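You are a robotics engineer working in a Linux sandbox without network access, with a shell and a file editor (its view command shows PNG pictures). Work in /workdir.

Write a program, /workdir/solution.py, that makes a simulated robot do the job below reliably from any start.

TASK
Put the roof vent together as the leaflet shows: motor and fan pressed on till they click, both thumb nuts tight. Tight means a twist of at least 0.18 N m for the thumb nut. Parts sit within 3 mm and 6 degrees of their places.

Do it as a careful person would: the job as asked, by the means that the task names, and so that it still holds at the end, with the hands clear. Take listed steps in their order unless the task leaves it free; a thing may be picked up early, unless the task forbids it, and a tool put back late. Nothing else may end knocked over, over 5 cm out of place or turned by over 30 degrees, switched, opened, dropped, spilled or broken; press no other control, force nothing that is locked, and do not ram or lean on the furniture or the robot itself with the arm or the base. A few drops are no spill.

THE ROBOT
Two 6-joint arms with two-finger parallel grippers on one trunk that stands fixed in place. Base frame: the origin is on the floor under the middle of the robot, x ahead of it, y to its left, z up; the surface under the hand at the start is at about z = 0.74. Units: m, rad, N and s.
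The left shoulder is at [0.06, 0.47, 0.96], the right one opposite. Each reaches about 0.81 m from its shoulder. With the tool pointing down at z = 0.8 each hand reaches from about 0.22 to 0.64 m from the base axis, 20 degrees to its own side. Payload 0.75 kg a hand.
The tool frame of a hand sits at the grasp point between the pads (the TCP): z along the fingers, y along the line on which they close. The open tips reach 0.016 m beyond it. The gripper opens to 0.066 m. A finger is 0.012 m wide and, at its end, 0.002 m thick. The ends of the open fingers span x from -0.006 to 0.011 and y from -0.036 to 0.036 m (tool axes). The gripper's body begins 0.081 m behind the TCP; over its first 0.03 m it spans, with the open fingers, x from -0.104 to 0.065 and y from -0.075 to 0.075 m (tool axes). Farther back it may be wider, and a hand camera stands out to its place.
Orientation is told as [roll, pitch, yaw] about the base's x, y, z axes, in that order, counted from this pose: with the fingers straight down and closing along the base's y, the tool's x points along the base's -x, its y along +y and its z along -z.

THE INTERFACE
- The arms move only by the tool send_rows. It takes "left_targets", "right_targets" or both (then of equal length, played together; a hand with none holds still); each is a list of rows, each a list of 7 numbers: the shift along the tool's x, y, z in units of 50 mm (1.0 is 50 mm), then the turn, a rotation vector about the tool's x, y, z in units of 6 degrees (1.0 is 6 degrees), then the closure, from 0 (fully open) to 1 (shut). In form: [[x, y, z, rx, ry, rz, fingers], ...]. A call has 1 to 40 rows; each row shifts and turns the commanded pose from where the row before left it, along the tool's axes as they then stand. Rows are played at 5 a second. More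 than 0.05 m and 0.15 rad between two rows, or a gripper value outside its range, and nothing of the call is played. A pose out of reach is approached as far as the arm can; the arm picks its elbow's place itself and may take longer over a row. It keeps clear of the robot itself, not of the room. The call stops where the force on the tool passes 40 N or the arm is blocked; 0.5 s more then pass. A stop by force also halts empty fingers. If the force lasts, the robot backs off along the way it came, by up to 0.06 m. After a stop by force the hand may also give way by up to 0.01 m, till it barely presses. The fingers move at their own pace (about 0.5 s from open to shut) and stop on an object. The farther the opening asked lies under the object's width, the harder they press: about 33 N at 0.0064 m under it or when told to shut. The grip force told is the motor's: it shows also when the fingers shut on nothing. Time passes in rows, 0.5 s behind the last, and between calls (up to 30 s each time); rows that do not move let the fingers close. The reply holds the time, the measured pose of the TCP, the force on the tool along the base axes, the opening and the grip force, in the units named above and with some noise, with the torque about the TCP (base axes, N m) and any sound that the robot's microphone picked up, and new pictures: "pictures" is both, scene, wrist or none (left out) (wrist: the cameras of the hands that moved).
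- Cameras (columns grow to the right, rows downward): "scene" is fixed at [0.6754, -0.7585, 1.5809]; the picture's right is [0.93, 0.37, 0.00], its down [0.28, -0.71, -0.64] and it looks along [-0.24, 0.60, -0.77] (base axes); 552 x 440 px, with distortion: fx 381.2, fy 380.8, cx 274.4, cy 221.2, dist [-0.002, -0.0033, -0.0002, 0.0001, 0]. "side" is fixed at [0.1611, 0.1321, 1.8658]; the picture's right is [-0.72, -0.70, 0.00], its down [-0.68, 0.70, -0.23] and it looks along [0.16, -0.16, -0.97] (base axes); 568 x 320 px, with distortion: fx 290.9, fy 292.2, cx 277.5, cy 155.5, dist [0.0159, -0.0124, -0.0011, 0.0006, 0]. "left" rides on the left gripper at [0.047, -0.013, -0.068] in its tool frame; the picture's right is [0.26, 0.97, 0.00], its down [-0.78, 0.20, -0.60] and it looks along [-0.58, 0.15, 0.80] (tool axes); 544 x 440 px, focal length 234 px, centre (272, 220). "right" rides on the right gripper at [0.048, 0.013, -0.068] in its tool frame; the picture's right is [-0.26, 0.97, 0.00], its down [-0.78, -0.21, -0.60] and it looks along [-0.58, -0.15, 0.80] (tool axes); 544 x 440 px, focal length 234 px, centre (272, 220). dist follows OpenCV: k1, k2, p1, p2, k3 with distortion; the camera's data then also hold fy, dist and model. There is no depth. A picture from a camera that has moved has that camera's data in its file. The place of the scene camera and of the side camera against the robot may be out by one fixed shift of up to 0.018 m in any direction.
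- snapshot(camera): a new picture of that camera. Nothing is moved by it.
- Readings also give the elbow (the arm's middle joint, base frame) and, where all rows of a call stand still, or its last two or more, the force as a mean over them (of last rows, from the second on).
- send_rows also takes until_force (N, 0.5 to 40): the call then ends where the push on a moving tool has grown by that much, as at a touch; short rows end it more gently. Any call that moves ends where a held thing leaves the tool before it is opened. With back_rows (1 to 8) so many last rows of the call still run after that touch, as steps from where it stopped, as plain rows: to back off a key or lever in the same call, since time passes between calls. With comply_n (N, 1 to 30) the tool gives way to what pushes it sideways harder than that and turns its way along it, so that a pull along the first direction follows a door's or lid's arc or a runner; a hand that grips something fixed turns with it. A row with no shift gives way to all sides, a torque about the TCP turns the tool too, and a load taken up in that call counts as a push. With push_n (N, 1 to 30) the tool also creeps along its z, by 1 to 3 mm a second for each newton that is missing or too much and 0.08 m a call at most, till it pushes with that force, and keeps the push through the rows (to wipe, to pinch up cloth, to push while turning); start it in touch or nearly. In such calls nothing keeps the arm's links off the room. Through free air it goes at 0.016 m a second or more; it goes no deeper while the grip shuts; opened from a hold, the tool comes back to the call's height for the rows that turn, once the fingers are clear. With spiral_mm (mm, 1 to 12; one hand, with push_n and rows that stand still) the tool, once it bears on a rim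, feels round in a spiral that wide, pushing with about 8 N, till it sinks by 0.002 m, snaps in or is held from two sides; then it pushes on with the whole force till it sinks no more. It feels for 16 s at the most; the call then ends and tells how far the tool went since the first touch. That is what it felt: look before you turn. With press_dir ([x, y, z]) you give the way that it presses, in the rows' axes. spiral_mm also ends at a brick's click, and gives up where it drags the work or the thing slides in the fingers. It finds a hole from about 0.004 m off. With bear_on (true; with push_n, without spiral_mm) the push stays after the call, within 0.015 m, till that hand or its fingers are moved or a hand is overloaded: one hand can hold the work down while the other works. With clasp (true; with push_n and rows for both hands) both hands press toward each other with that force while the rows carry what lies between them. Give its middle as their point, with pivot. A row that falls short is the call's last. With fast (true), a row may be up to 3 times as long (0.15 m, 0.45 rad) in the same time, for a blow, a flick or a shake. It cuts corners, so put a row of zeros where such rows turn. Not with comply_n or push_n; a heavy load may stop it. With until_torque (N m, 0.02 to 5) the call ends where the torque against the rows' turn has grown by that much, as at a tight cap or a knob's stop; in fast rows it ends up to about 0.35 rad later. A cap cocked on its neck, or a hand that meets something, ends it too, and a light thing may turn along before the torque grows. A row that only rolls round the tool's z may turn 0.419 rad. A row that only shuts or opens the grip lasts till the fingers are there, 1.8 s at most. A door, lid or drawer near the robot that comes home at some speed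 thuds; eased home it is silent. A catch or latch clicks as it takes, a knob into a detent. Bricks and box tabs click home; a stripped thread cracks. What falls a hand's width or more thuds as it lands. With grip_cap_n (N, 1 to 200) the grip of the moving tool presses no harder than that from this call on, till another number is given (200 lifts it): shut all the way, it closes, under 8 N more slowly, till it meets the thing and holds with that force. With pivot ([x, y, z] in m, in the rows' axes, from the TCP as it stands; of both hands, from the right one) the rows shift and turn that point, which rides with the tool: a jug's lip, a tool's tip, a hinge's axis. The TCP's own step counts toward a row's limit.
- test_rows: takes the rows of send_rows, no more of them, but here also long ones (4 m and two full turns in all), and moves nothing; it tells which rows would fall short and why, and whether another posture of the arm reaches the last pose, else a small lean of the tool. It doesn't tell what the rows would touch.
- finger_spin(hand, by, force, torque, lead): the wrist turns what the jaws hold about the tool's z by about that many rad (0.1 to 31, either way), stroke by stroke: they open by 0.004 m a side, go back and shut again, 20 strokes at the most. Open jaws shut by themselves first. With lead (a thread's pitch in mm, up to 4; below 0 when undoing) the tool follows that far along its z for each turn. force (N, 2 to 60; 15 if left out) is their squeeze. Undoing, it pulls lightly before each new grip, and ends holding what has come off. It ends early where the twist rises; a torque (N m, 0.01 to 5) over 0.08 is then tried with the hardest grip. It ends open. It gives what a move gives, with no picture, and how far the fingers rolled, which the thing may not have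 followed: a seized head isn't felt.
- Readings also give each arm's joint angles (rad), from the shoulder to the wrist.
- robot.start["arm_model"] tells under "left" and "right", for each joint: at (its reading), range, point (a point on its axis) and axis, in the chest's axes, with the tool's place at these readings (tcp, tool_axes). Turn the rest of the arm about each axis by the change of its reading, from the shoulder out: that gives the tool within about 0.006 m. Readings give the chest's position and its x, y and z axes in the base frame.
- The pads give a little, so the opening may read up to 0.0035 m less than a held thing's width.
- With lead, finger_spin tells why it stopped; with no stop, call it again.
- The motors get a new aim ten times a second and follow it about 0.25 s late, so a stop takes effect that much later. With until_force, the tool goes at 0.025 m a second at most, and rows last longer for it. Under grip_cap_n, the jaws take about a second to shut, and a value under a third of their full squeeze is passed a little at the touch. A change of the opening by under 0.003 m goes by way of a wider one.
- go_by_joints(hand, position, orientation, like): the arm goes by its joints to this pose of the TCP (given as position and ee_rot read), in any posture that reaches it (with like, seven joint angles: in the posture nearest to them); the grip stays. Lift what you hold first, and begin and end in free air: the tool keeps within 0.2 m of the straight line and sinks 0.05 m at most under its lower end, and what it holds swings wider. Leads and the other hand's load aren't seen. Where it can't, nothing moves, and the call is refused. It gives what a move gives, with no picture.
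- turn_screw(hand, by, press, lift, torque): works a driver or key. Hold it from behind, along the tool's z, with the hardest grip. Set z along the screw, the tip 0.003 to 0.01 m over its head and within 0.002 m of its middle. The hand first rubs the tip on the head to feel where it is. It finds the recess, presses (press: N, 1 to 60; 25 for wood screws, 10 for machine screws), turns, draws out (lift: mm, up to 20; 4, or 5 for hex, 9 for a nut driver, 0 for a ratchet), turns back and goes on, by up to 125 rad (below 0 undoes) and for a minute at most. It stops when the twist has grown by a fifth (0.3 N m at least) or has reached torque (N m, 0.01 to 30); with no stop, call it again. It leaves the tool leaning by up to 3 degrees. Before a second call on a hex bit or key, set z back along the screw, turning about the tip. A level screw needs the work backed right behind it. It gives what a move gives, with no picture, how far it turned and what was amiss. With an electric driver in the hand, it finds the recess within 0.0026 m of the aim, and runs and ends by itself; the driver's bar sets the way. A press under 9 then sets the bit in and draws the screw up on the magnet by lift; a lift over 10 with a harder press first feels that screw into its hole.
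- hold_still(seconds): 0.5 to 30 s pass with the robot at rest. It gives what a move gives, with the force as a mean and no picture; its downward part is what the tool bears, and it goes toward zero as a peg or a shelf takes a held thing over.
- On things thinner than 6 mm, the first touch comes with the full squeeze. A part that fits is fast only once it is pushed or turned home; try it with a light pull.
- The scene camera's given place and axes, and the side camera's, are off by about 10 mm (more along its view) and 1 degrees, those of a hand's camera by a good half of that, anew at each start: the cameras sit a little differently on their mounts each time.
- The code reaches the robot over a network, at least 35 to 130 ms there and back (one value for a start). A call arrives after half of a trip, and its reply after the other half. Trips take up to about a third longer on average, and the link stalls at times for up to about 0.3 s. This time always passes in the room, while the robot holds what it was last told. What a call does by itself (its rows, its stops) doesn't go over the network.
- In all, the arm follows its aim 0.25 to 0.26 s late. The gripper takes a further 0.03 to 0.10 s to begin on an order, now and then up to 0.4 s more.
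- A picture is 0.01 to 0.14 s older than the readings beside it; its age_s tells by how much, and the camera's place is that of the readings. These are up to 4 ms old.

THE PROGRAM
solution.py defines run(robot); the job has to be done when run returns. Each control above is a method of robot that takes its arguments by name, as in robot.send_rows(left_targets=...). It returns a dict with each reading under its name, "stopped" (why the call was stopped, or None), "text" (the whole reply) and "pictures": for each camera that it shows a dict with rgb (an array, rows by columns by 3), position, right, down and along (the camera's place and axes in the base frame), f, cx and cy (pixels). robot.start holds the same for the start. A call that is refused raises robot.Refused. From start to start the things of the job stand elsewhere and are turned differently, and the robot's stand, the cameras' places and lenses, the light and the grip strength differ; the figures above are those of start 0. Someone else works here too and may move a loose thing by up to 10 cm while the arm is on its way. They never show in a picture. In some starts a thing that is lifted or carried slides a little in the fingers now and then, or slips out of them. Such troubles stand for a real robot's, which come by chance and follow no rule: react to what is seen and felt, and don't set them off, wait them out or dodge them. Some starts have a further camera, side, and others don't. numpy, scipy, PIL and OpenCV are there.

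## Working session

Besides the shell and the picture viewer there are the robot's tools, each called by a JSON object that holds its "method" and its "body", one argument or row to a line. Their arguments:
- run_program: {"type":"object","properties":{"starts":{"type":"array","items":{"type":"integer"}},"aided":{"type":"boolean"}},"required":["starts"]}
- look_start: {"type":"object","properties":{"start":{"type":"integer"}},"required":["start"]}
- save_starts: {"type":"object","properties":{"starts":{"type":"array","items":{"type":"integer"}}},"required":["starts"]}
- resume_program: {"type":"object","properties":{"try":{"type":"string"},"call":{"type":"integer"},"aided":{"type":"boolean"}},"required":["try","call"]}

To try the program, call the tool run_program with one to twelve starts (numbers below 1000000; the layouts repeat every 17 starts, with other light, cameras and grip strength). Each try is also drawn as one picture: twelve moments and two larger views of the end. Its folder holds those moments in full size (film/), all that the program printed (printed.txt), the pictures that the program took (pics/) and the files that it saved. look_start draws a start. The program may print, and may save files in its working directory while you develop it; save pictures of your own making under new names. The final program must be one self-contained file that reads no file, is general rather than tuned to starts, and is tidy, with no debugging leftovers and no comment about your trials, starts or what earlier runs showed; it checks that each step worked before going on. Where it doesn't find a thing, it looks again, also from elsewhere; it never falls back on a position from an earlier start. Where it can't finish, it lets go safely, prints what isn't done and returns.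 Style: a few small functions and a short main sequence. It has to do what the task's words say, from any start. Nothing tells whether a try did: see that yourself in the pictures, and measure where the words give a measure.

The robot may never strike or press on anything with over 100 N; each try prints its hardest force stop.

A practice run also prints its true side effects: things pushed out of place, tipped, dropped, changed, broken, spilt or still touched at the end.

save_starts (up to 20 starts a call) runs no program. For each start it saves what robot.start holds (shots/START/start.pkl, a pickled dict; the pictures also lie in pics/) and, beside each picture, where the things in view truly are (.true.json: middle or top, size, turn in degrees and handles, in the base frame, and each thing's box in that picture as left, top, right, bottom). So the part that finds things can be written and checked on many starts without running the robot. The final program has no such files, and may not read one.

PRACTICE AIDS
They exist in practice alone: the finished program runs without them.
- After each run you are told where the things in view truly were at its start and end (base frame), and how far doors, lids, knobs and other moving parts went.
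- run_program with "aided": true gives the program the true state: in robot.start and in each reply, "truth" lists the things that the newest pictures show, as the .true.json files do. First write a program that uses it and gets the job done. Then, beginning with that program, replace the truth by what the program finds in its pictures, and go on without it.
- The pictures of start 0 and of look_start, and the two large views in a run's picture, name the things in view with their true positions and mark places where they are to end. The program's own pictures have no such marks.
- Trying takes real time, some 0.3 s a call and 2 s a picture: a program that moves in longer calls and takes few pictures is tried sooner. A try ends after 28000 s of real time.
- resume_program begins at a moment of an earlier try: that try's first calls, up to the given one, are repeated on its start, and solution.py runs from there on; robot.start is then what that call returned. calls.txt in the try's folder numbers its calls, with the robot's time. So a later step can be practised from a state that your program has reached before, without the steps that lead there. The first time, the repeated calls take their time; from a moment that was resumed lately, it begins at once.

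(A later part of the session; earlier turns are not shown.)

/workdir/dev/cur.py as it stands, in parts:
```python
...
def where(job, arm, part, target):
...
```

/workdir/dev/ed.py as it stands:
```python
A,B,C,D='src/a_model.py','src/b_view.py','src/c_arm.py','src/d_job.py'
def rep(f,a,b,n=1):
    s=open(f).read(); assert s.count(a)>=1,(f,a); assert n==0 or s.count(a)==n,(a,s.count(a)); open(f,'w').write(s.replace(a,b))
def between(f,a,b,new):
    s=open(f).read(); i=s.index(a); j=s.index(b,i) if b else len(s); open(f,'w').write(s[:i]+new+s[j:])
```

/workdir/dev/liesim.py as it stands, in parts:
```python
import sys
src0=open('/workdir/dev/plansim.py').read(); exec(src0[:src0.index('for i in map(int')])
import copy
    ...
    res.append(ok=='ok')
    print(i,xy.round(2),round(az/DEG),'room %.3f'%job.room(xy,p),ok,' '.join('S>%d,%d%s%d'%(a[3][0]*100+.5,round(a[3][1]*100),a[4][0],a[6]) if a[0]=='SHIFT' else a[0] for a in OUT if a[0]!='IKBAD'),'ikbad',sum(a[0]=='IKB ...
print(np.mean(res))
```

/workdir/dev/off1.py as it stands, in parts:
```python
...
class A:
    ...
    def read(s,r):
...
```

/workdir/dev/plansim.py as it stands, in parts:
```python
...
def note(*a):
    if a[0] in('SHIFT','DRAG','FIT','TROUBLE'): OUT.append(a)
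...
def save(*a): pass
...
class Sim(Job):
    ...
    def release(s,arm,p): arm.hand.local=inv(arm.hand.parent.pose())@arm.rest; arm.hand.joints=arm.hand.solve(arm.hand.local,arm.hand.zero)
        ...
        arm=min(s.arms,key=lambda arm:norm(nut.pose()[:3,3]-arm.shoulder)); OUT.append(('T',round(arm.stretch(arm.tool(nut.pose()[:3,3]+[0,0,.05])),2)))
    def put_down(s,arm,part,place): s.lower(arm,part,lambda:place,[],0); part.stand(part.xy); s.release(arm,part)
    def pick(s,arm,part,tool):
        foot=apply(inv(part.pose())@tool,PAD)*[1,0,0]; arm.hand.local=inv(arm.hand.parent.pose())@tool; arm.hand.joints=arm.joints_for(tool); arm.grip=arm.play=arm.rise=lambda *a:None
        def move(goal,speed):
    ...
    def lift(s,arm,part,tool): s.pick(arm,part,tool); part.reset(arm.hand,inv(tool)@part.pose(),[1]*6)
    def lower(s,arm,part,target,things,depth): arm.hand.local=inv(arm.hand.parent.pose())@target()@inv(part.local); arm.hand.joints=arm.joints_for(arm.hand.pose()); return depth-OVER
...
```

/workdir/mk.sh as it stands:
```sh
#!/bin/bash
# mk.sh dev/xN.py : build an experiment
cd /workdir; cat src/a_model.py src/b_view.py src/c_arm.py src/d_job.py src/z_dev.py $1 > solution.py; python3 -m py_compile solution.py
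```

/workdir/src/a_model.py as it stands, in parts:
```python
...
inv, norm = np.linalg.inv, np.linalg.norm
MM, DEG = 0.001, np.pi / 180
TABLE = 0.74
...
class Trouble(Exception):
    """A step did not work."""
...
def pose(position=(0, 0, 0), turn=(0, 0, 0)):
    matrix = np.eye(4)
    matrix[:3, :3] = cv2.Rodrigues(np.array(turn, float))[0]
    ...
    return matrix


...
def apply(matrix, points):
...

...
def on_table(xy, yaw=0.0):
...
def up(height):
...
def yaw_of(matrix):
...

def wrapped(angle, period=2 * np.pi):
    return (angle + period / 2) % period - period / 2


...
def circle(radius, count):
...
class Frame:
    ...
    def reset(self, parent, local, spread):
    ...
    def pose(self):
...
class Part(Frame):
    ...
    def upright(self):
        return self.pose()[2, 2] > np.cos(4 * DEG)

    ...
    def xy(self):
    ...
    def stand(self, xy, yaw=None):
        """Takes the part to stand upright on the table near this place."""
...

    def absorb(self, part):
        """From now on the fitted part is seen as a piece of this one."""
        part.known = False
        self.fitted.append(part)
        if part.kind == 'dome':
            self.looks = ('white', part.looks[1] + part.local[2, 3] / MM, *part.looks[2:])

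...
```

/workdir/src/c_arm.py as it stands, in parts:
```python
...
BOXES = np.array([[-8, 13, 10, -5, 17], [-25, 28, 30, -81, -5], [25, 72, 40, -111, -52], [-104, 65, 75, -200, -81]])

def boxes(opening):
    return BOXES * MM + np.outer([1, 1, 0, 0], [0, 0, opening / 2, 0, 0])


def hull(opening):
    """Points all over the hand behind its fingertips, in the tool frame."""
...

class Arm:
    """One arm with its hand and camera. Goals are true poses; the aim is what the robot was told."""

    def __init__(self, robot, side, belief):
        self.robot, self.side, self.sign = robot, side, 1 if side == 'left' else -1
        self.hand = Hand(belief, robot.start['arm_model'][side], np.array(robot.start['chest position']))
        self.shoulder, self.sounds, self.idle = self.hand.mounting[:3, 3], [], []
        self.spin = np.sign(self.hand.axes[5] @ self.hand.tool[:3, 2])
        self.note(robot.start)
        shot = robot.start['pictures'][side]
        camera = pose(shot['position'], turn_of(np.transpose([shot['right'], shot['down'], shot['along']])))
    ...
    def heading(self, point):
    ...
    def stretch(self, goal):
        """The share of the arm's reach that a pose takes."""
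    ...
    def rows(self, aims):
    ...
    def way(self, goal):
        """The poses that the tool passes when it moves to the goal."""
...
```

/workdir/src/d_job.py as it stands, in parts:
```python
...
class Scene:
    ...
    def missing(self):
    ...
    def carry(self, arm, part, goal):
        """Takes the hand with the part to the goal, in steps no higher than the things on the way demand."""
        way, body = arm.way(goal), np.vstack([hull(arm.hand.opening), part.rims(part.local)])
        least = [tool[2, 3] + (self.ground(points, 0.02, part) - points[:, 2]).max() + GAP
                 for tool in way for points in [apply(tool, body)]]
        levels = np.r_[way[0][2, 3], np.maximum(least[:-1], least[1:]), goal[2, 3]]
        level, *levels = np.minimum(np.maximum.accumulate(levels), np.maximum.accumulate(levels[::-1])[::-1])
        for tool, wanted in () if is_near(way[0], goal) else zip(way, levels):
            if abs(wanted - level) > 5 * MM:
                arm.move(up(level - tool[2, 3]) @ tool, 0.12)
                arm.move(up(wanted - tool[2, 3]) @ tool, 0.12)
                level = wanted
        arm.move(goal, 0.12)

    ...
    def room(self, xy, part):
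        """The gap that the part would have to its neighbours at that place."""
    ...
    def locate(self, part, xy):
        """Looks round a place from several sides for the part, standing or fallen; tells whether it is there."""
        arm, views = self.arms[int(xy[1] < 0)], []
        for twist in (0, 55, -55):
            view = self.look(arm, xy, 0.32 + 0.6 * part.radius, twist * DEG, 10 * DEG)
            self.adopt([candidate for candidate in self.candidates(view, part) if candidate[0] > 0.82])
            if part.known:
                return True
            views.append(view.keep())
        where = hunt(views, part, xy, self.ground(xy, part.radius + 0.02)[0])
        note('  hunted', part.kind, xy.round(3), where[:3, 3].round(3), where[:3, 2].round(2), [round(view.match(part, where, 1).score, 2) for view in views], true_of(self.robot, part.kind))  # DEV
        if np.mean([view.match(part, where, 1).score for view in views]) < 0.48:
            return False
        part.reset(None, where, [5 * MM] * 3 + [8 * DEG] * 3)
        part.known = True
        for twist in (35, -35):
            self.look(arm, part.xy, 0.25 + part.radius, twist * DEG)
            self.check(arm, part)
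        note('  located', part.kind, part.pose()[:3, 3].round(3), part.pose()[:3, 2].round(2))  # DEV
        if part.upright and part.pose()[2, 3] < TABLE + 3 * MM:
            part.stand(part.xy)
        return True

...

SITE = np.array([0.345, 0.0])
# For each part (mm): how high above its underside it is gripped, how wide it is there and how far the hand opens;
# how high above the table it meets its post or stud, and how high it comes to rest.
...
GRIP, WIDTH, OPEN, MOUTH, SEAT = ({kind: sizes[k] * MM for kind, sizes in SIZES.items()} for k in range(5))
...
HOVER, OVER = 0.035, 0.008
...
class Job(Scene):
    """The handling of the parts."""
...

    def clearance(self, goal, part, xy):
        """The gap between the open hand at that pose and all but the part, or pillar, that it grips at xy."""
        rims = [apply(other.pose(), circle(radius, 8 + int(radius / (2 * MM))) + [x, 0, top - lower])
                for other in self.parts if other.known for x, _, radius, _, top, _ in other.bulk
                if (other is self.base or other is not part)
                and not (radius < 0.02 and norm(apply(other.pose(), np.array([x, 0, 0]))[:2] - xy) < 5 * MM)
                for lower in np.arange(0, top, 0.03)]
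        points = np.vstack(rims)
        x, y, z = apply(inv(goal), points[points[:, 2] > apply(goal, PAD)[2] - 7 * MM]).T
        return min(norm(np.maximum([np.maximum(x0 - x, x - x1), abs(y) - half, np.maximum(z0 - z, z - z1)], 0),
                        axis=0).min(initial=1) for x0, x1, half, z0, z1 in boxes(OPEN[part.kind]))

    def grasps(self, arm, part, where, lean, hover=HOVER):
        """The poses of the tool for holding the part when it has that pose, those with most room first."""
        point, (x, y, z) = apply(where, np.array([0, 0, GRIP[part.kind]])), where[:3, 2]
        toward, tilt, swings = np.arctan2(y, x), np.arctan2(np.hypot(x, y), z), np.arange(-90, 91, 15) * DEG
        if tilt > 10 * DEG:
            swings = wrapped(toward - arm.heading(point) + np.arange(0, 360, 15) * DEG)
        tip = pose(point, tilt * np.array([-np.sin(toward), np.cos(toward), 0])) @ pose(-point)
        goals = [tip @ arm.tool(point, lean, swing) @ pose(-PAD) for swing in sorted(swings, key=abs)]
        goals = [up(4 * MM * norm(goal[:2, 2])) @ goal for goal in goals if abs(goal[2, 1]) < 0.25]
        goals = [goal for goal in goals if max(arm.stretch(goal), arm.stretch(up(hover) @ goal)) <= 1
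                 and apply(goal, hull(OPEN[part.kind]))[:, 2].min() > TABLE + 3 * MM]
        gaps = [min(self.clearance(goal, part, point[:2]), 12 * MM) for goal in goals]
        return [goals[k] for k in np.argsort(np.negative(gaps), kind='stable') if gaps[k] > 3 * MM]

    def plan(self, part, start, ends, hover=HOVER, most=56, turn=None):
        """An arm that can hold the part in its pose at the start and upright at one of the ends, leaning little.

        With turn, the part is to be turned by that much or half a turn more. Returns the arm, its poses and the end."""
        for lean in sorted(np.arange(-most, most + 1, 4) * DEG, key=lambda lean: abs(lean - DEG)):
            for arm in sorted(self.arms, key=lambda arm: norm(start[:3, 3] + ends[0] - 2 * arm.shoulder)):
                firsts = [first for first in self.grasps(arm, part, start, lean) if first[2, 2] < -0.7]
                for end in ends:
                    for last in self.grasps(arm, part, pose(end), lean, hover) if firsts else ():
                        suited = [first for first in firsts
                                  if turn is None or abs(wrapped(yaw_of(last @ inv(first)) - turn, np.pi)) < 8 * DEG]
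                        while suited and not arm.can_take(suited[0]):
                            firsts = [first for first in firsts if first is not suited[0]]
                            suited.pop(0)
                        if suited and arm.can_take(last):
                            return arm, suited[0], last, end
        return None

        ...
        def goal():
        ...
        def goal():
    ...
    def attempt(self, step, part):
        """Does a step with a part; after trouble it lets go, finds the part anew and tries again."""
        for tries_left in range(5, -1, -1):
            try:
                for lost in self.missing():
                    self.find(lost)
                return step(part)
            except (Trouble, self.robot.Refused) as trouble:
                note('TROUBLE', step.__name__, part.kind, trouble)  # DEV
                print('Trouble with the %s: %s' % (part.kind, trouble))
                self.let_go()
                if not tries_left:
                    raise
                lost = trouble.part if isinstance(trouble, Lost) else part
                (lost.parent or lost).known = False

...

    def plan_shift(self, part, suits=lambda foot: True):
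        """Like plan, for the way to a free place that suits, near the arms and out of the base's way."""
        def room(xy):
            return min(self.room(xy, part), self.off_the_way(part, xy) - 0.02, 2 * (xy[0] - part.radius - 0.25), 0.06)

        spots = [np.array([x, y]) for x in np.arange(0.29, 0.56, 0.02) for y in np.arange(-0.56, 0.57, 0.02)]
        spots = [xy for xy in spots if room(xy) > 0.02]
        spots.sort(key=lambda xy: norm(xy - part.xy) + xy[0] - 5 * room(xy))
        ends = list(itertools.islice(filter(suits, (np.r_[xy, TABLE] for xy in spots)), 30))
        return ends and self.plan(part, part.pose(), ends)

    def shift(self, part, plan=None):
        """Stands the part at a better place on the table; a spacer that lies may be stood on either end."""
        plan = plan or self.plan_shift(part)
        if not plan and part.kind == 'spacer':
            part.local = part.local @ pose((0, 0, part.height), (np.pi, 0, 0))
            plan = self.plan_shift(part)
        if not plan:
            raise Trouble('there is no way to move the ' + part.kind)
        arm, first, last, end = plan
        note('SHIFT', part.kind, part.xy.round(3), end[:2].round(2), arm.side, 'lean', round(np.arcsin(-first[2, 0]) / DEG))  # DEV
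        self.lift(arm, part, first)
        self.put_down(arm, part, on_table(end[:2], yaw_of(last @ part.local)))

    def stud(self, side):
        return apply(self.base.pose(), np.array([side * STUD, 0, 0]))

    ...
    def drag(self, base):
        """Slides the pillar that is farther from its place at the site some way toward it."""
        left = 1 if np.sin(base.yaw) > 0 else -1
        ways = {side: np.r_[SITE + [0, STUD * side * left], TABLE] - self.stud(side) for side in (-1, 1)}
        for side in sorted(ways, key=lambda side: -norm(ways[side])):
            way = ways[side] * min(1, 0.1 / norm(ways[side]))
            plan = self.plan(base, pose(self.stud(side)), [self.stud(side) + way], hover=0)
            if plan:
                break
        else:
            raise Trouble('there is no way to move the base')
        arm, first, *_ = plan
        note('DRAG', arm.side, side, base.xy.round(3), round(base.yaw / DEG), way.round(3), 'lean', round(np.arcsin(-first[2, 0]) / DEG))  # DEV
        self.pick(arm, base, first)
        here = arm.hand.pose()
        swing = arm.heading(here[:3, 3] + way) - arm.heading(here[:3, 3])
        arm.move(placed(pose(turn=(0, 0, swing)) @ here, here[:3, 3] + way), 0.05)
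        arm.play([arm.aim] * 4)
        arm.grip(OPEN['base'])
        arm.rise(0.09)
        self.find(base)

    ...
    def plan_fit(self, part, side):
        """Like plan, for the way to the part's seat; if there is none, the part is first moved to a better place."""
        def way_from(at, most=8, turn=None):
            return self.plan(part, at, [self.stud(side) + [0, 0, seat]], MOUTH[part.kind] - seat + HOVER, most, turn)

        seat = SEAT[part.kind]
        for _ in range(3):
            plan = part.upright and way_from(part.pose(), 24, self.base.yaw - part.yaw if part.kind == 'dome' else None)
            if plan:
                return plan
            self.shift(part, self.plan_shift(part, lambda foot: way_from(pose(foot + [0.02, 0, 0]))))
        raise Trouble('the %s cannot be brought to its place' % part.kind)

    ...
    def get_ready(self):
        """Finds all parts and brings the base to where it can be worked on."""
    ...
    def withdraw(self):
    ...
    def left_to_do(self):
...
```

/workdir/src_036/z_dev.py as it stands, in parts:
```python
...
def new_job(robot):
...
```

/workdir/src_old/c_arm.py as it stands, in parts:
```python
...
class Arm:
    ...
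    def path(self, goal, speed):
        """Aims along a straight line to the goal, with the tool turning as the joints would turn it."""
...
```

```bash
cd /workdir && cat > /tmp/e.py <<'EOF'
import sys; sys.path.insert(0,'dev')
from ed import *
rep(A,'''def wrapped(angle''','''def tilt_of(matrix):
    return np.arctan2(norm(matrix[:2, 2]), matrix[2, 2])


def wrapped(angle''')
rep(A,'''        return self.pose()[2, 2] > np.cos(4 * DEG)''','''        return tilt_of(self.pose()) < 4 * DEG''')
rep(A,'''    def absorb(self''','''    def lie(self, where):
        """Takes the part to lie or lean in about that pose."""
        self.reset(None, where, [5 * MM] * 3 + [8 * DEG] * 3)
        self.known = True

    def absorb(self''')
rep(D,'''        part.reset(None, where, [5 * MM] * 3 + [8 * DEG] * 3)
        part.known = True
''','''        part.lie(where)
''')
between(D,'''        point, (x, y, z) = apply(where''','''        goals = [tip @''','''        point, swings = apply(where, np.array([0, 0, GRIP[part.kind]])), np.arange(-90, 91, 15) * DEG
        toward = np.arctan2(where[1, 2], where[0, 2])
        if tilt_of(where) > 10 * DEG:
            swings = wrapped(toward - arm.heading(point) + np.arange(0, 360, 15) * DEG)
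        tip = pose(point, tilt_of(where) * np.array([-np.sin(toward), np.cos(toward), 0])) @ pose(-point)
''')
between(D,'''    def plan(self''','''                        suited = [first''','''    def plan(self, part, start, ends, hover=HOVER, most=132, turn=None):
        """An arm that can hold the part, with one grip, in the start's pose and in one of the ends', leaning little.

        With turn, the part is to be turned by that much or half a turn more. Returns the arm, its poses and the end."""
        leans = np.arange(-most, most + 1, 4) * DEG
        for lean in sorted(leans, key=lambda lean: abs(abs(lean - DEG) - tilt_of(ends[0]))):
            for arm in sorted(self.arms, key=lambda arm: norm((start + ends[0])[:3, 3] - 2 * arm.shoulder)):
                firsts = [first for first in self.grasps(arm, part, start, lean) if first[2, 2] < -0.7]
                for end in ends:
                    for last in self.grasps(arm, part, end, lean, hover) if firsts else ():
''')
rep(D,'''        part.stand(part.xy)
        self.release(arm, part)
''','''        if tilt_of(place) < DEG:
            part.stand(part.xy)
        else:
            part.lie(part.pose())
        self.release(arm, part)
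''')
between(D,'''    def plan_shift(self''','''        def room(xy)''','''    def plan_shift(self, part, suits=lambda end: True, posture=np.eye(4)):
        """Like plan, for the way to a free place that suits, near the arms and out of the base's way."""
''')
rep(D,'''(np.r_[xy, TABLE] for xy in spots)''','''(on_table(xy) @ posture for xy in spots)''')
between(D,'''    def shift(self''','''    def stud(self''','''    def transfer(self, part, plan):
        if not plan:
            raise Trouble('there is no way to move the ' + part.kind)
        arm, first, last, end = plan
        note('SHIFT', part.kind, part.xy.round(3), end[:2, 3].round(2), arm.side, 'lean', round(np.arcsin(-first[2, 0]) / DEG), round(np.arcsin(-last[2, 0]) / DEG), round(tilt_of(end) / DEG))  # DEV
        self.lift(arm, part, first)
        self.put_down(arm, part, end @ pose(turn=(0, 0, yaw_of(inv(end) @ last @ part.local))))

    def shift(self, part, plan=None):
        """Stands the part at a better place; a fallen spacer may first have to be laid where there is room for that."""
        plan = plan or self.plan_shift(part)
        if not plan and part.kind == 'spacer' and not part.upright:
            self.transfer(part, self.plan_shift(part, lambda end: self.plan(part, end, [on_table(end[:2, 3])]), LYING))
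        self.transfer(part, plan or self.plan_shift(part))

''')
rep(D,'''SITE = np.array([0.345, 0.0])
''','''# Where the base is worked on, and how a fallen spacer is laid to be stood up.
SITE, LYING = np.array([0.345, 0.0]), pose((0.02, 0, 9 * MM), (0, -90 * DEG, 0))
''')
rep(D,'''[self.stud(side) + way], hover=0)''','''[pose(self.stud(side) + way)], hover=0)''')
rep(D,'''            return self.plan(part, at, [self.stud(side) + [0, 0, seat]], MOUTH[part.kind] - seat + HOVER, most, turn)

        seat = SEAT[part.kind]
''','''            return self.plan(part, at, [seat], MOUTH[part.kind] - SEAT[part.kind] + HOVER, most, turn)

        seat = pose(self.stud(side) + [0, 0, SEAT[part.kind]])
''')
rep(D,'''lambda foot: way_from(pose(foot + [0.02, 0, 0]))''','''lambda end: way_from(pose((0.02, 0, 0)) @ end)''')
P='dev/plansim.py'
rep(P,'''s.lower(arm,part,lambda:place,[],0); part.stand(part.xy);''','''s.lower(arm,part,lambda:place,[],0); part.lie(place) if place[2,2]<.9 else part.stand(place[:2,3]);''')
rep('dev/liesim.py',"""'S>%d,%d%s%d'%(a[3][0]*100+.5,round(a[3][1]*100),a[4][0],a[6])""","""'S>%d,%d%s%d/%d/%d'%(a[3][0]*100+.5,round(a[3][1]*100),a[4][0],*a[6:9])""")
EOF
python3 /tmp/e.py; (timeout 570 python3 dev/liesim.py 1 24 > /tmp/p1.txt 2>&1 & timeout 570 python3 dev/liesim.py 2 24 > /tmp/p2.txt 2>&1; wait); cat /tmp/p1.txt /tmp/p2.txt
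```

```text
8 [ 0.6  -0.36] 342 room 0.039 ok S>57,-30r2/2/90 S>29,-30r-34/56/0 FIT ikbad 0 47s
8 [0.31 0.07] 178 room -0.027 FAIL  ikbad 0 60s
7 [0.61 0.46] 261 room 0.415 ok S>29,48l-42/48/0 FIT ikbad 0 1s
13 [0.35 0.32] 224 room 0.120 ok S>29,34l-42/48/0 FIT ikbad 0 1s
7 [0.47 0.42] 14 room 0.323 ok S>29,42l-42/48/0 FIT ikbad 0 1s
13 [ 0.35 -0.18] 213 room 0.060 ok S>39,-20r2/2/90 S>37,-20r-34/56/0 FIT ikbad 0 66s
13 [0.56 0.01] 184 room 0.109 FAIL  ikbad 0 53s
4 [0.44 0.05] 124 room -0.023 FAIL  ikbad 0 26s
9 [ 0.3  -0.42] 308 room 0.089 ok S>29,-40r-42/48/0 FIT ikbad 0 1s
13 [ 0.26 -0.17] 101 room 0.072 ok S>35,-18r2/2/90 S>35,-18r-38/52/0 FIT ikbad 0 71s
7 [0.48 0.31] 347 room 0.217 ok S>29,30l-34/56/0 FIT ikbad 0 2s
3 [0.38 0.18] 322 room 0.076 ok S>29,20l-38/52/0 FIT ikbad 0 1s
13 [ 0.46 -0.48] 242 room 0.040 ok S>29,-46r-42/48/0 FIT ikbad 0 1s
7 [0.34 0.11] 277 room 0.012 ok S>35,18l-22/-22/90 S>29,18l-38/52/0 FIT ikbad 0 39s
15 [ 0.55 -0.44] 297 room 0.039 ok S>29,-44r-42/48/0 FIT ikbad 0 2s
3 [0.39 0.13] 143 room 0.027 ok S>35,20l-30/-30/90 S>29,20l-34/56/0 FIT ikbad 0 40s
8 [ 0.47 -0.12] 261 room 0.051 ok S>47,-10r-42/48/0 FIT ikbad 0 1s
0 [ 0.39 -0.13] 359 room 0.024 ok S>29,-24r-38/52/0 FIT ikbad 0 12s
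1 [ 0.32 -0.43] 93 room 0.039 ok S>35,-20r2/2/90 S>29,-20r-34/56/0 FIT ikbad 0 65s
4 [0.36 0.13] 46 room 0.019 ok S>29,18l-42/48/0 FIT ikbad 0 1s
2 [0.39 0.16] 164 room 0.057 ok S>35,20l2/2/90 S>29,20l-34/56/0 FIT ikbad 0 43s
14 [0.34 0.31] 33 room 0.051 ok S>31,34l-42/48/0 FIT ikbad 0 1s
4 [0.52 0.18] 68 room 0.115 ok S>49,16l-42/48/0 FIT ikbad 0 1s
14 [0.33 0.16] 202 room 0.023 FAIL  ikbad 0 146s
0 [ 0.4  -0.15] 333 room 0.023 ok S>29,-24r-42/48/0 FIT ikbad 0 13s
3 [0.3  0.38] 245 room 0.282 ok S>29,40l-42/48/0 FIT ikbad 0 1s
8 [0.3  0.12] 310 room 0.022 FAIL  ikbad 0 72s
3 [0.58 0.11] 299 room 0.141 ok S>43,18l18/18/90 S>29,18l-38/52/0 FIT ikbad 0 22s
7 [ 0.29 -0.09] 122 room 0.012 FAIL  ikbad 0 52s
13 [ 0.31 -0.4 ] 14 room 0.126 ok S>29,-40r-38/52/0 FIT ikbad 0 2s
8 [ 0.39 -0.22] 323 room 0.033 ok S>29,-20r-38/52/0 FIT ikbad 0 1s
5 [0.37 0.47] 213 room 0.306 ok S>39,20l2/2/90 S>37,20l-34/56/0 FIT ikbad 0 85s
14 [ 0.23 -0.01] 300 room 0.038 ok S>29,-16r42/-48/0 FIT ikbad 0 3s
6 [0.42 0.44] 270 room 0.160 ok S>29,46l-42/48/0 FIT ikbad 0 2s
1 [ 0.28 -0.13] 248 room 0.057 ok S>35,-18r2/2/90 S>29,-18r-38/52/0 FIT ikbad 0 57s
16 [ 0.24 -0.2 ] 334 room 0.036 ok S>37,-16r-2/-2/90 S>35,-24r42/-48/0 FIT ikbad 0 90s
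```

```bash
cd /workdir && cat > /tmp/e.py <<'EOF'
import sys; sys.path.insert(0,'dev')
from ed import *
between(D,'    def clearance(self','    def grasps(self','''    def obstacles(self, part, point):
        """Points on the rims and sides of all but the part, or pillar, that is gripped at that point."""
        points = np.vstack([apply(other.pose(), circle(radius, 8 + int(radius / (2 * MM))) + [x, 0, z])
                            for other in self.parts if other.known and (other is self.base or other is not part)
                            for x, _, radius, _, top, _ in other.bulk for z in np.arange(top, 0, -0.03)
                            if radius > 0.02 or norm((apply(other.pose(), np.array([x, 0, 0])) - point)[:2]) > 5 * MM])
        return points[points[:, 2] > point[2] - 7 * MM]

''')
between(D,'''        goals = [up(4 * MM * norm''','''        return [goals[k] for k''','''        goals = [up(4 * MM * norm(goal[:2, 2])) @ goal for goal in goals if abs(goal[2, 1]) < 0.25 and goal[2, 2] < -0.5]
        goals = [goal for goal in goals if max(arm.stretch(goal), arm.stretch(up(hover) @ goal)) <= 1
                 and apply(goal, HULL)[:, 2].min() > TABLE + 3 * MM]
        obstacles = self.obstacles(part, point) if goals else None
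        gaps = [min(clearance(apply(inv(goal), obstacles), OPEN[part.kind]), 12 * MM) for goal in goals]
''')
between(C,'''

def boxes(opening)''','''

class Arm''','''HULL = np.vstack([list(itertools.product(np.linspace(x0, x1, 5), np.linspace(-1, 1, 5) * max(half, 50), ends))
                  for x0, x1, half, *ends in BOXES[1:]]) * MM


def clearance(points, opening):
    """The gap between the hand, opened so far, and these points in its frame."""
    (x, y, z), boxes = points.T, BOXES * MM + np.outer([1, 1, 0, 0], [0, 0, opening / 2, 0, 0])
    return min(norm(np.maximum([np.maximum(x0 - x, x - x1), abs(y) - half, np.maximum(z0 - z, z - z1)], 0),
                    axis=0).min(initial=1) for x0, x1, half, z0, z1 in boxes)
''')
rep(C,'''HULL = np.vstack(''','''# Points all over the hand behind its fingertips.
HULL = np.vstack(''')
rep(D,'''hull(arm.hand.opening)''','''HULL''')
EOF
python3 /tmp/e.py; (timeout 570 python3 dev/liesim.py 1 24 > /tmp/p1.txt 2>&1 & timeout 570 python3 dev/plansim.py > /tmp/p2.txt 2>&1; wait); cat /tmp/p1.txt; sed 's/ [0-9]*s$//' /tmp/p2.txt | diff - /tmp/pn.txt
```

```text
8 [ 0.6  -0.36] 342 room 0.039 ok S>57,-30r2/2/90 S>29,-30r-34/56/0 FIT ikbad 0 37s
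8 [0.31 0.07] 178 room -0.027 FAIL  ikbad 0 47s
7 [0.61 0.46] 261 room 0.415 ok S>29,48l-42/48/0 FIT ikbad 0 1s
13 [0.35 0.32] 224 room 0.120 ok S>29,34l-42/48/0 FIT ikbad 0 1s
7 [0.47 0.42] 14 room 0.323 ok S>29,42l-42/48/0 FIT ikbad 0 1s
13 [ 0.35 -0.18] 213 room 0.060 ok S>39,-20r2/2/90 S>37,-20r-34/56/0 FIT ikbad 0 54s
13 [0.56 0.01] 184 room 0.109 FAIL  ikbad 0 44s
4 [0.44 0.05] 124 room -0.023 FAIL  ikbad 0 22s
9 [ 0.3  -0.42] 308 room 0.089 ok S>29,-40r-42/48/0 FIT ikbad 0 1s
13 [ 0.26 -0.17] 101 room 0.072 ok S>35,-18r2/2/90 S>35,-18r-38/52/0 FIT ikbad 0 59s
7 [0.48 0.31] 347 room 0.217 ok S>29,30l-34/56/0 FIT ikbad 0 1s
3 [0.38 0.18] 322 room 0.076 ok S>29,20l-38/52/0 FIT ikbad 0 1s
13 [ 0.46 -0.48] 242 room 0.040 ok S>29,-46r-42/48/0 FIT ikbad 0 1s
7 [0.34 0.11] 277 room 0.012 ok S>35,18l-22/-22/90 S>29,18l-38/52/0 FIT ikbad 0 30s
15 [ 0.55 -0.44] 297 room 0.039 ok S>29,-44r-42/48/0 FIT ikbad 0 1s
3 [0.39 0.13] 143 room 0.027 ok S>35,20l-30/-30/90 S>29,20l-34/56/0 FIT ikbad 0 34s
8 [ 0.47 -0.12] 261 room 0.051 ok S>47,-10r-42/48/0 FIT ikbad 0 1s
0 [ 0.39 -0.13] 359 room 0.024 ok S>29,-24r-38/52/0 FIT ikbad 0 5s
1 [ 0.32 -0.43] 93 room 0.039 ok S>35,-20r2/2/90 S>29,-20r-34/56/0 FIT ikbad 0 50s
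4 [0.36 0.13] 46 room 0.019 ok S>29,18l-42/48/0 FIT ikbad 0 1s
2 [0.39 0.16] 164 room 0.057 ok S>35,20l2/2/90 S>29,20l-34/56/0 FIT ikbad 0 29s
6 [0.42 0.23] 262 room 0.080 ok S>41,20l2/2/90 S>39,20l-34/56/0 FIT ikbad 0 35s
9 [ 0.4  -0.13] 40 room 0.021 FAIL  ikbad 0 46s
6 [0.27 0.09] 113 room 0.024 ok S>39,20l14/14/90 S>39,20l-34/56/0 FIT ikbad 0 29s
0.8333333333333334
```

```bash
cd /workdir && cat > dev/inject.py <<'EOF'
_play = Arm.play
def play(self, aims, **o):
    n = getattr(self, 'drop_in', None)
    if n is not None and self.closure == 1 and 'pictures' not in o:
        if n < len(aims):
            self.drop_in = None; aims = aims[:n + 2]; aims = aims + aims[-1:] * (n + 5 - len(aims)); rows = self.rows(aims)[-40:]
            for r in rows[n:n + 2]: r[6] = 1 - (self.hand.opening + .008) / .066
            z = self.held.pose()[2, 3]
            self.note(self.robot.send_rows(**{self.side + '_targets': rows})); self.aim = aims[-1]
            note('INJECT', self.held.kind, 'from', round((z - TABLE) / MM), 'to', round((self.held.pose()[2, 3] - TABLE) / MM), 'opening', self.hand.opening)
            raise Trouble('injected')
        self.drop_in -= len(aims)
    return _play(self, aims, **o)
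Arm.play = play
_lower = Job.lower
def lower(self, arm, part, *a):
    if part not in DROPPED and RNG.random() < (1 if part.kind == 'spacer' else .6):
        arm.drop_in, arm.held = RNG.integers(4, 26), part
    DROPPED.append(part)
    try: return _lower(self, arm, part, *a)
    finally: arm.drop_in = None
Job.lower = lower
DROPPED = []
def main(robot):
    global RNG
    job = new_job(robot); RNG = np.random.default_rng(int(abs(robot.start['left_position'][0]) * 1e4) + 1)
    job.get_ready(); missing = job.missing; gone = []
    job.missing = lambda: [p for p in missing() if p not in gone]
    for part in job.parts[1:]:
        try: job.attempt(job.fit, part); save(job, 'step%d' % job.parts.index(part))
        except Trouble as e:
            note('FAILED', part.kind, e); gone.append(part); print('FAILED', part.kind)
            if part.kind == 'motor': gone.append(job.parts[3])
            if part.kind in ('spacer', 'dome') and job.parts.index(part) > 4 and gone: break
    job.withdraw(); print(job.left_to_do())
EOF
sed -i 's/if part.kind == .motor.: gone.append(job.parts\[3\])/pass/' dev/inject.py
sed -i 's/    for part in job.parts\[1:\]:\n        try/X/' dev/inject.py
python3 - <<'EOF'
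s=open('/workdir/dev/inject.py').read()
s=s.replace("        try: job.attempt(job.fit, part);","        if part.kind == 'fan' and job.parts[2] in gone or part.kind == 'dome' and any(p.kind == 'spacer' for p in gone) or part.kind == 'nut' and job.parts[6] not in job.base.fitted: continue\n        try: job.attempt(job.fit, part);")
s=s.replace("            pass\n            if part.kind in ('spacer', 'dome') and job.parts.index(part) > 4 and gone: break\n","")
s=s.replace("for tries_left","for tries_left")
open('/workdir/dev/inject.py','w').write(s)
EOF
tail -14 dev/inject.py; ./mk.sh dev/inject.py
```

```text
    finally: arm.drop_in = None
Job.lower = lower
DROPPED = []
def main(robot):
    global RNG
    job = new_job(robot); RNG = np.random.default_rng(int(abs(robot.start['left_position'][0]) * 1e4) + 1)
    job.get_ready(); missing = job.missing; gone = []
    job.missing = lambda: [p for p in missing() if p not in gone]
    for part in job.parts[1:]:
        if part.kind == 'fan' and job.parts[2] in gone or part.kind == 'dome' and any(p.kind == 'spacer' for p in gone) or part.kind == 'nut' and job.parts[6] not in job.base.fitted: continue
        try: job.attempt(job.fit, part); save(job, 'step%d' % job.parts.index(part))
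        except Trouble as e:
            note('FAILED', part.kind, e); gone.append(part); print('FAILED', part.kind)
    job.withdraw(); print(job.left_to_do())
```

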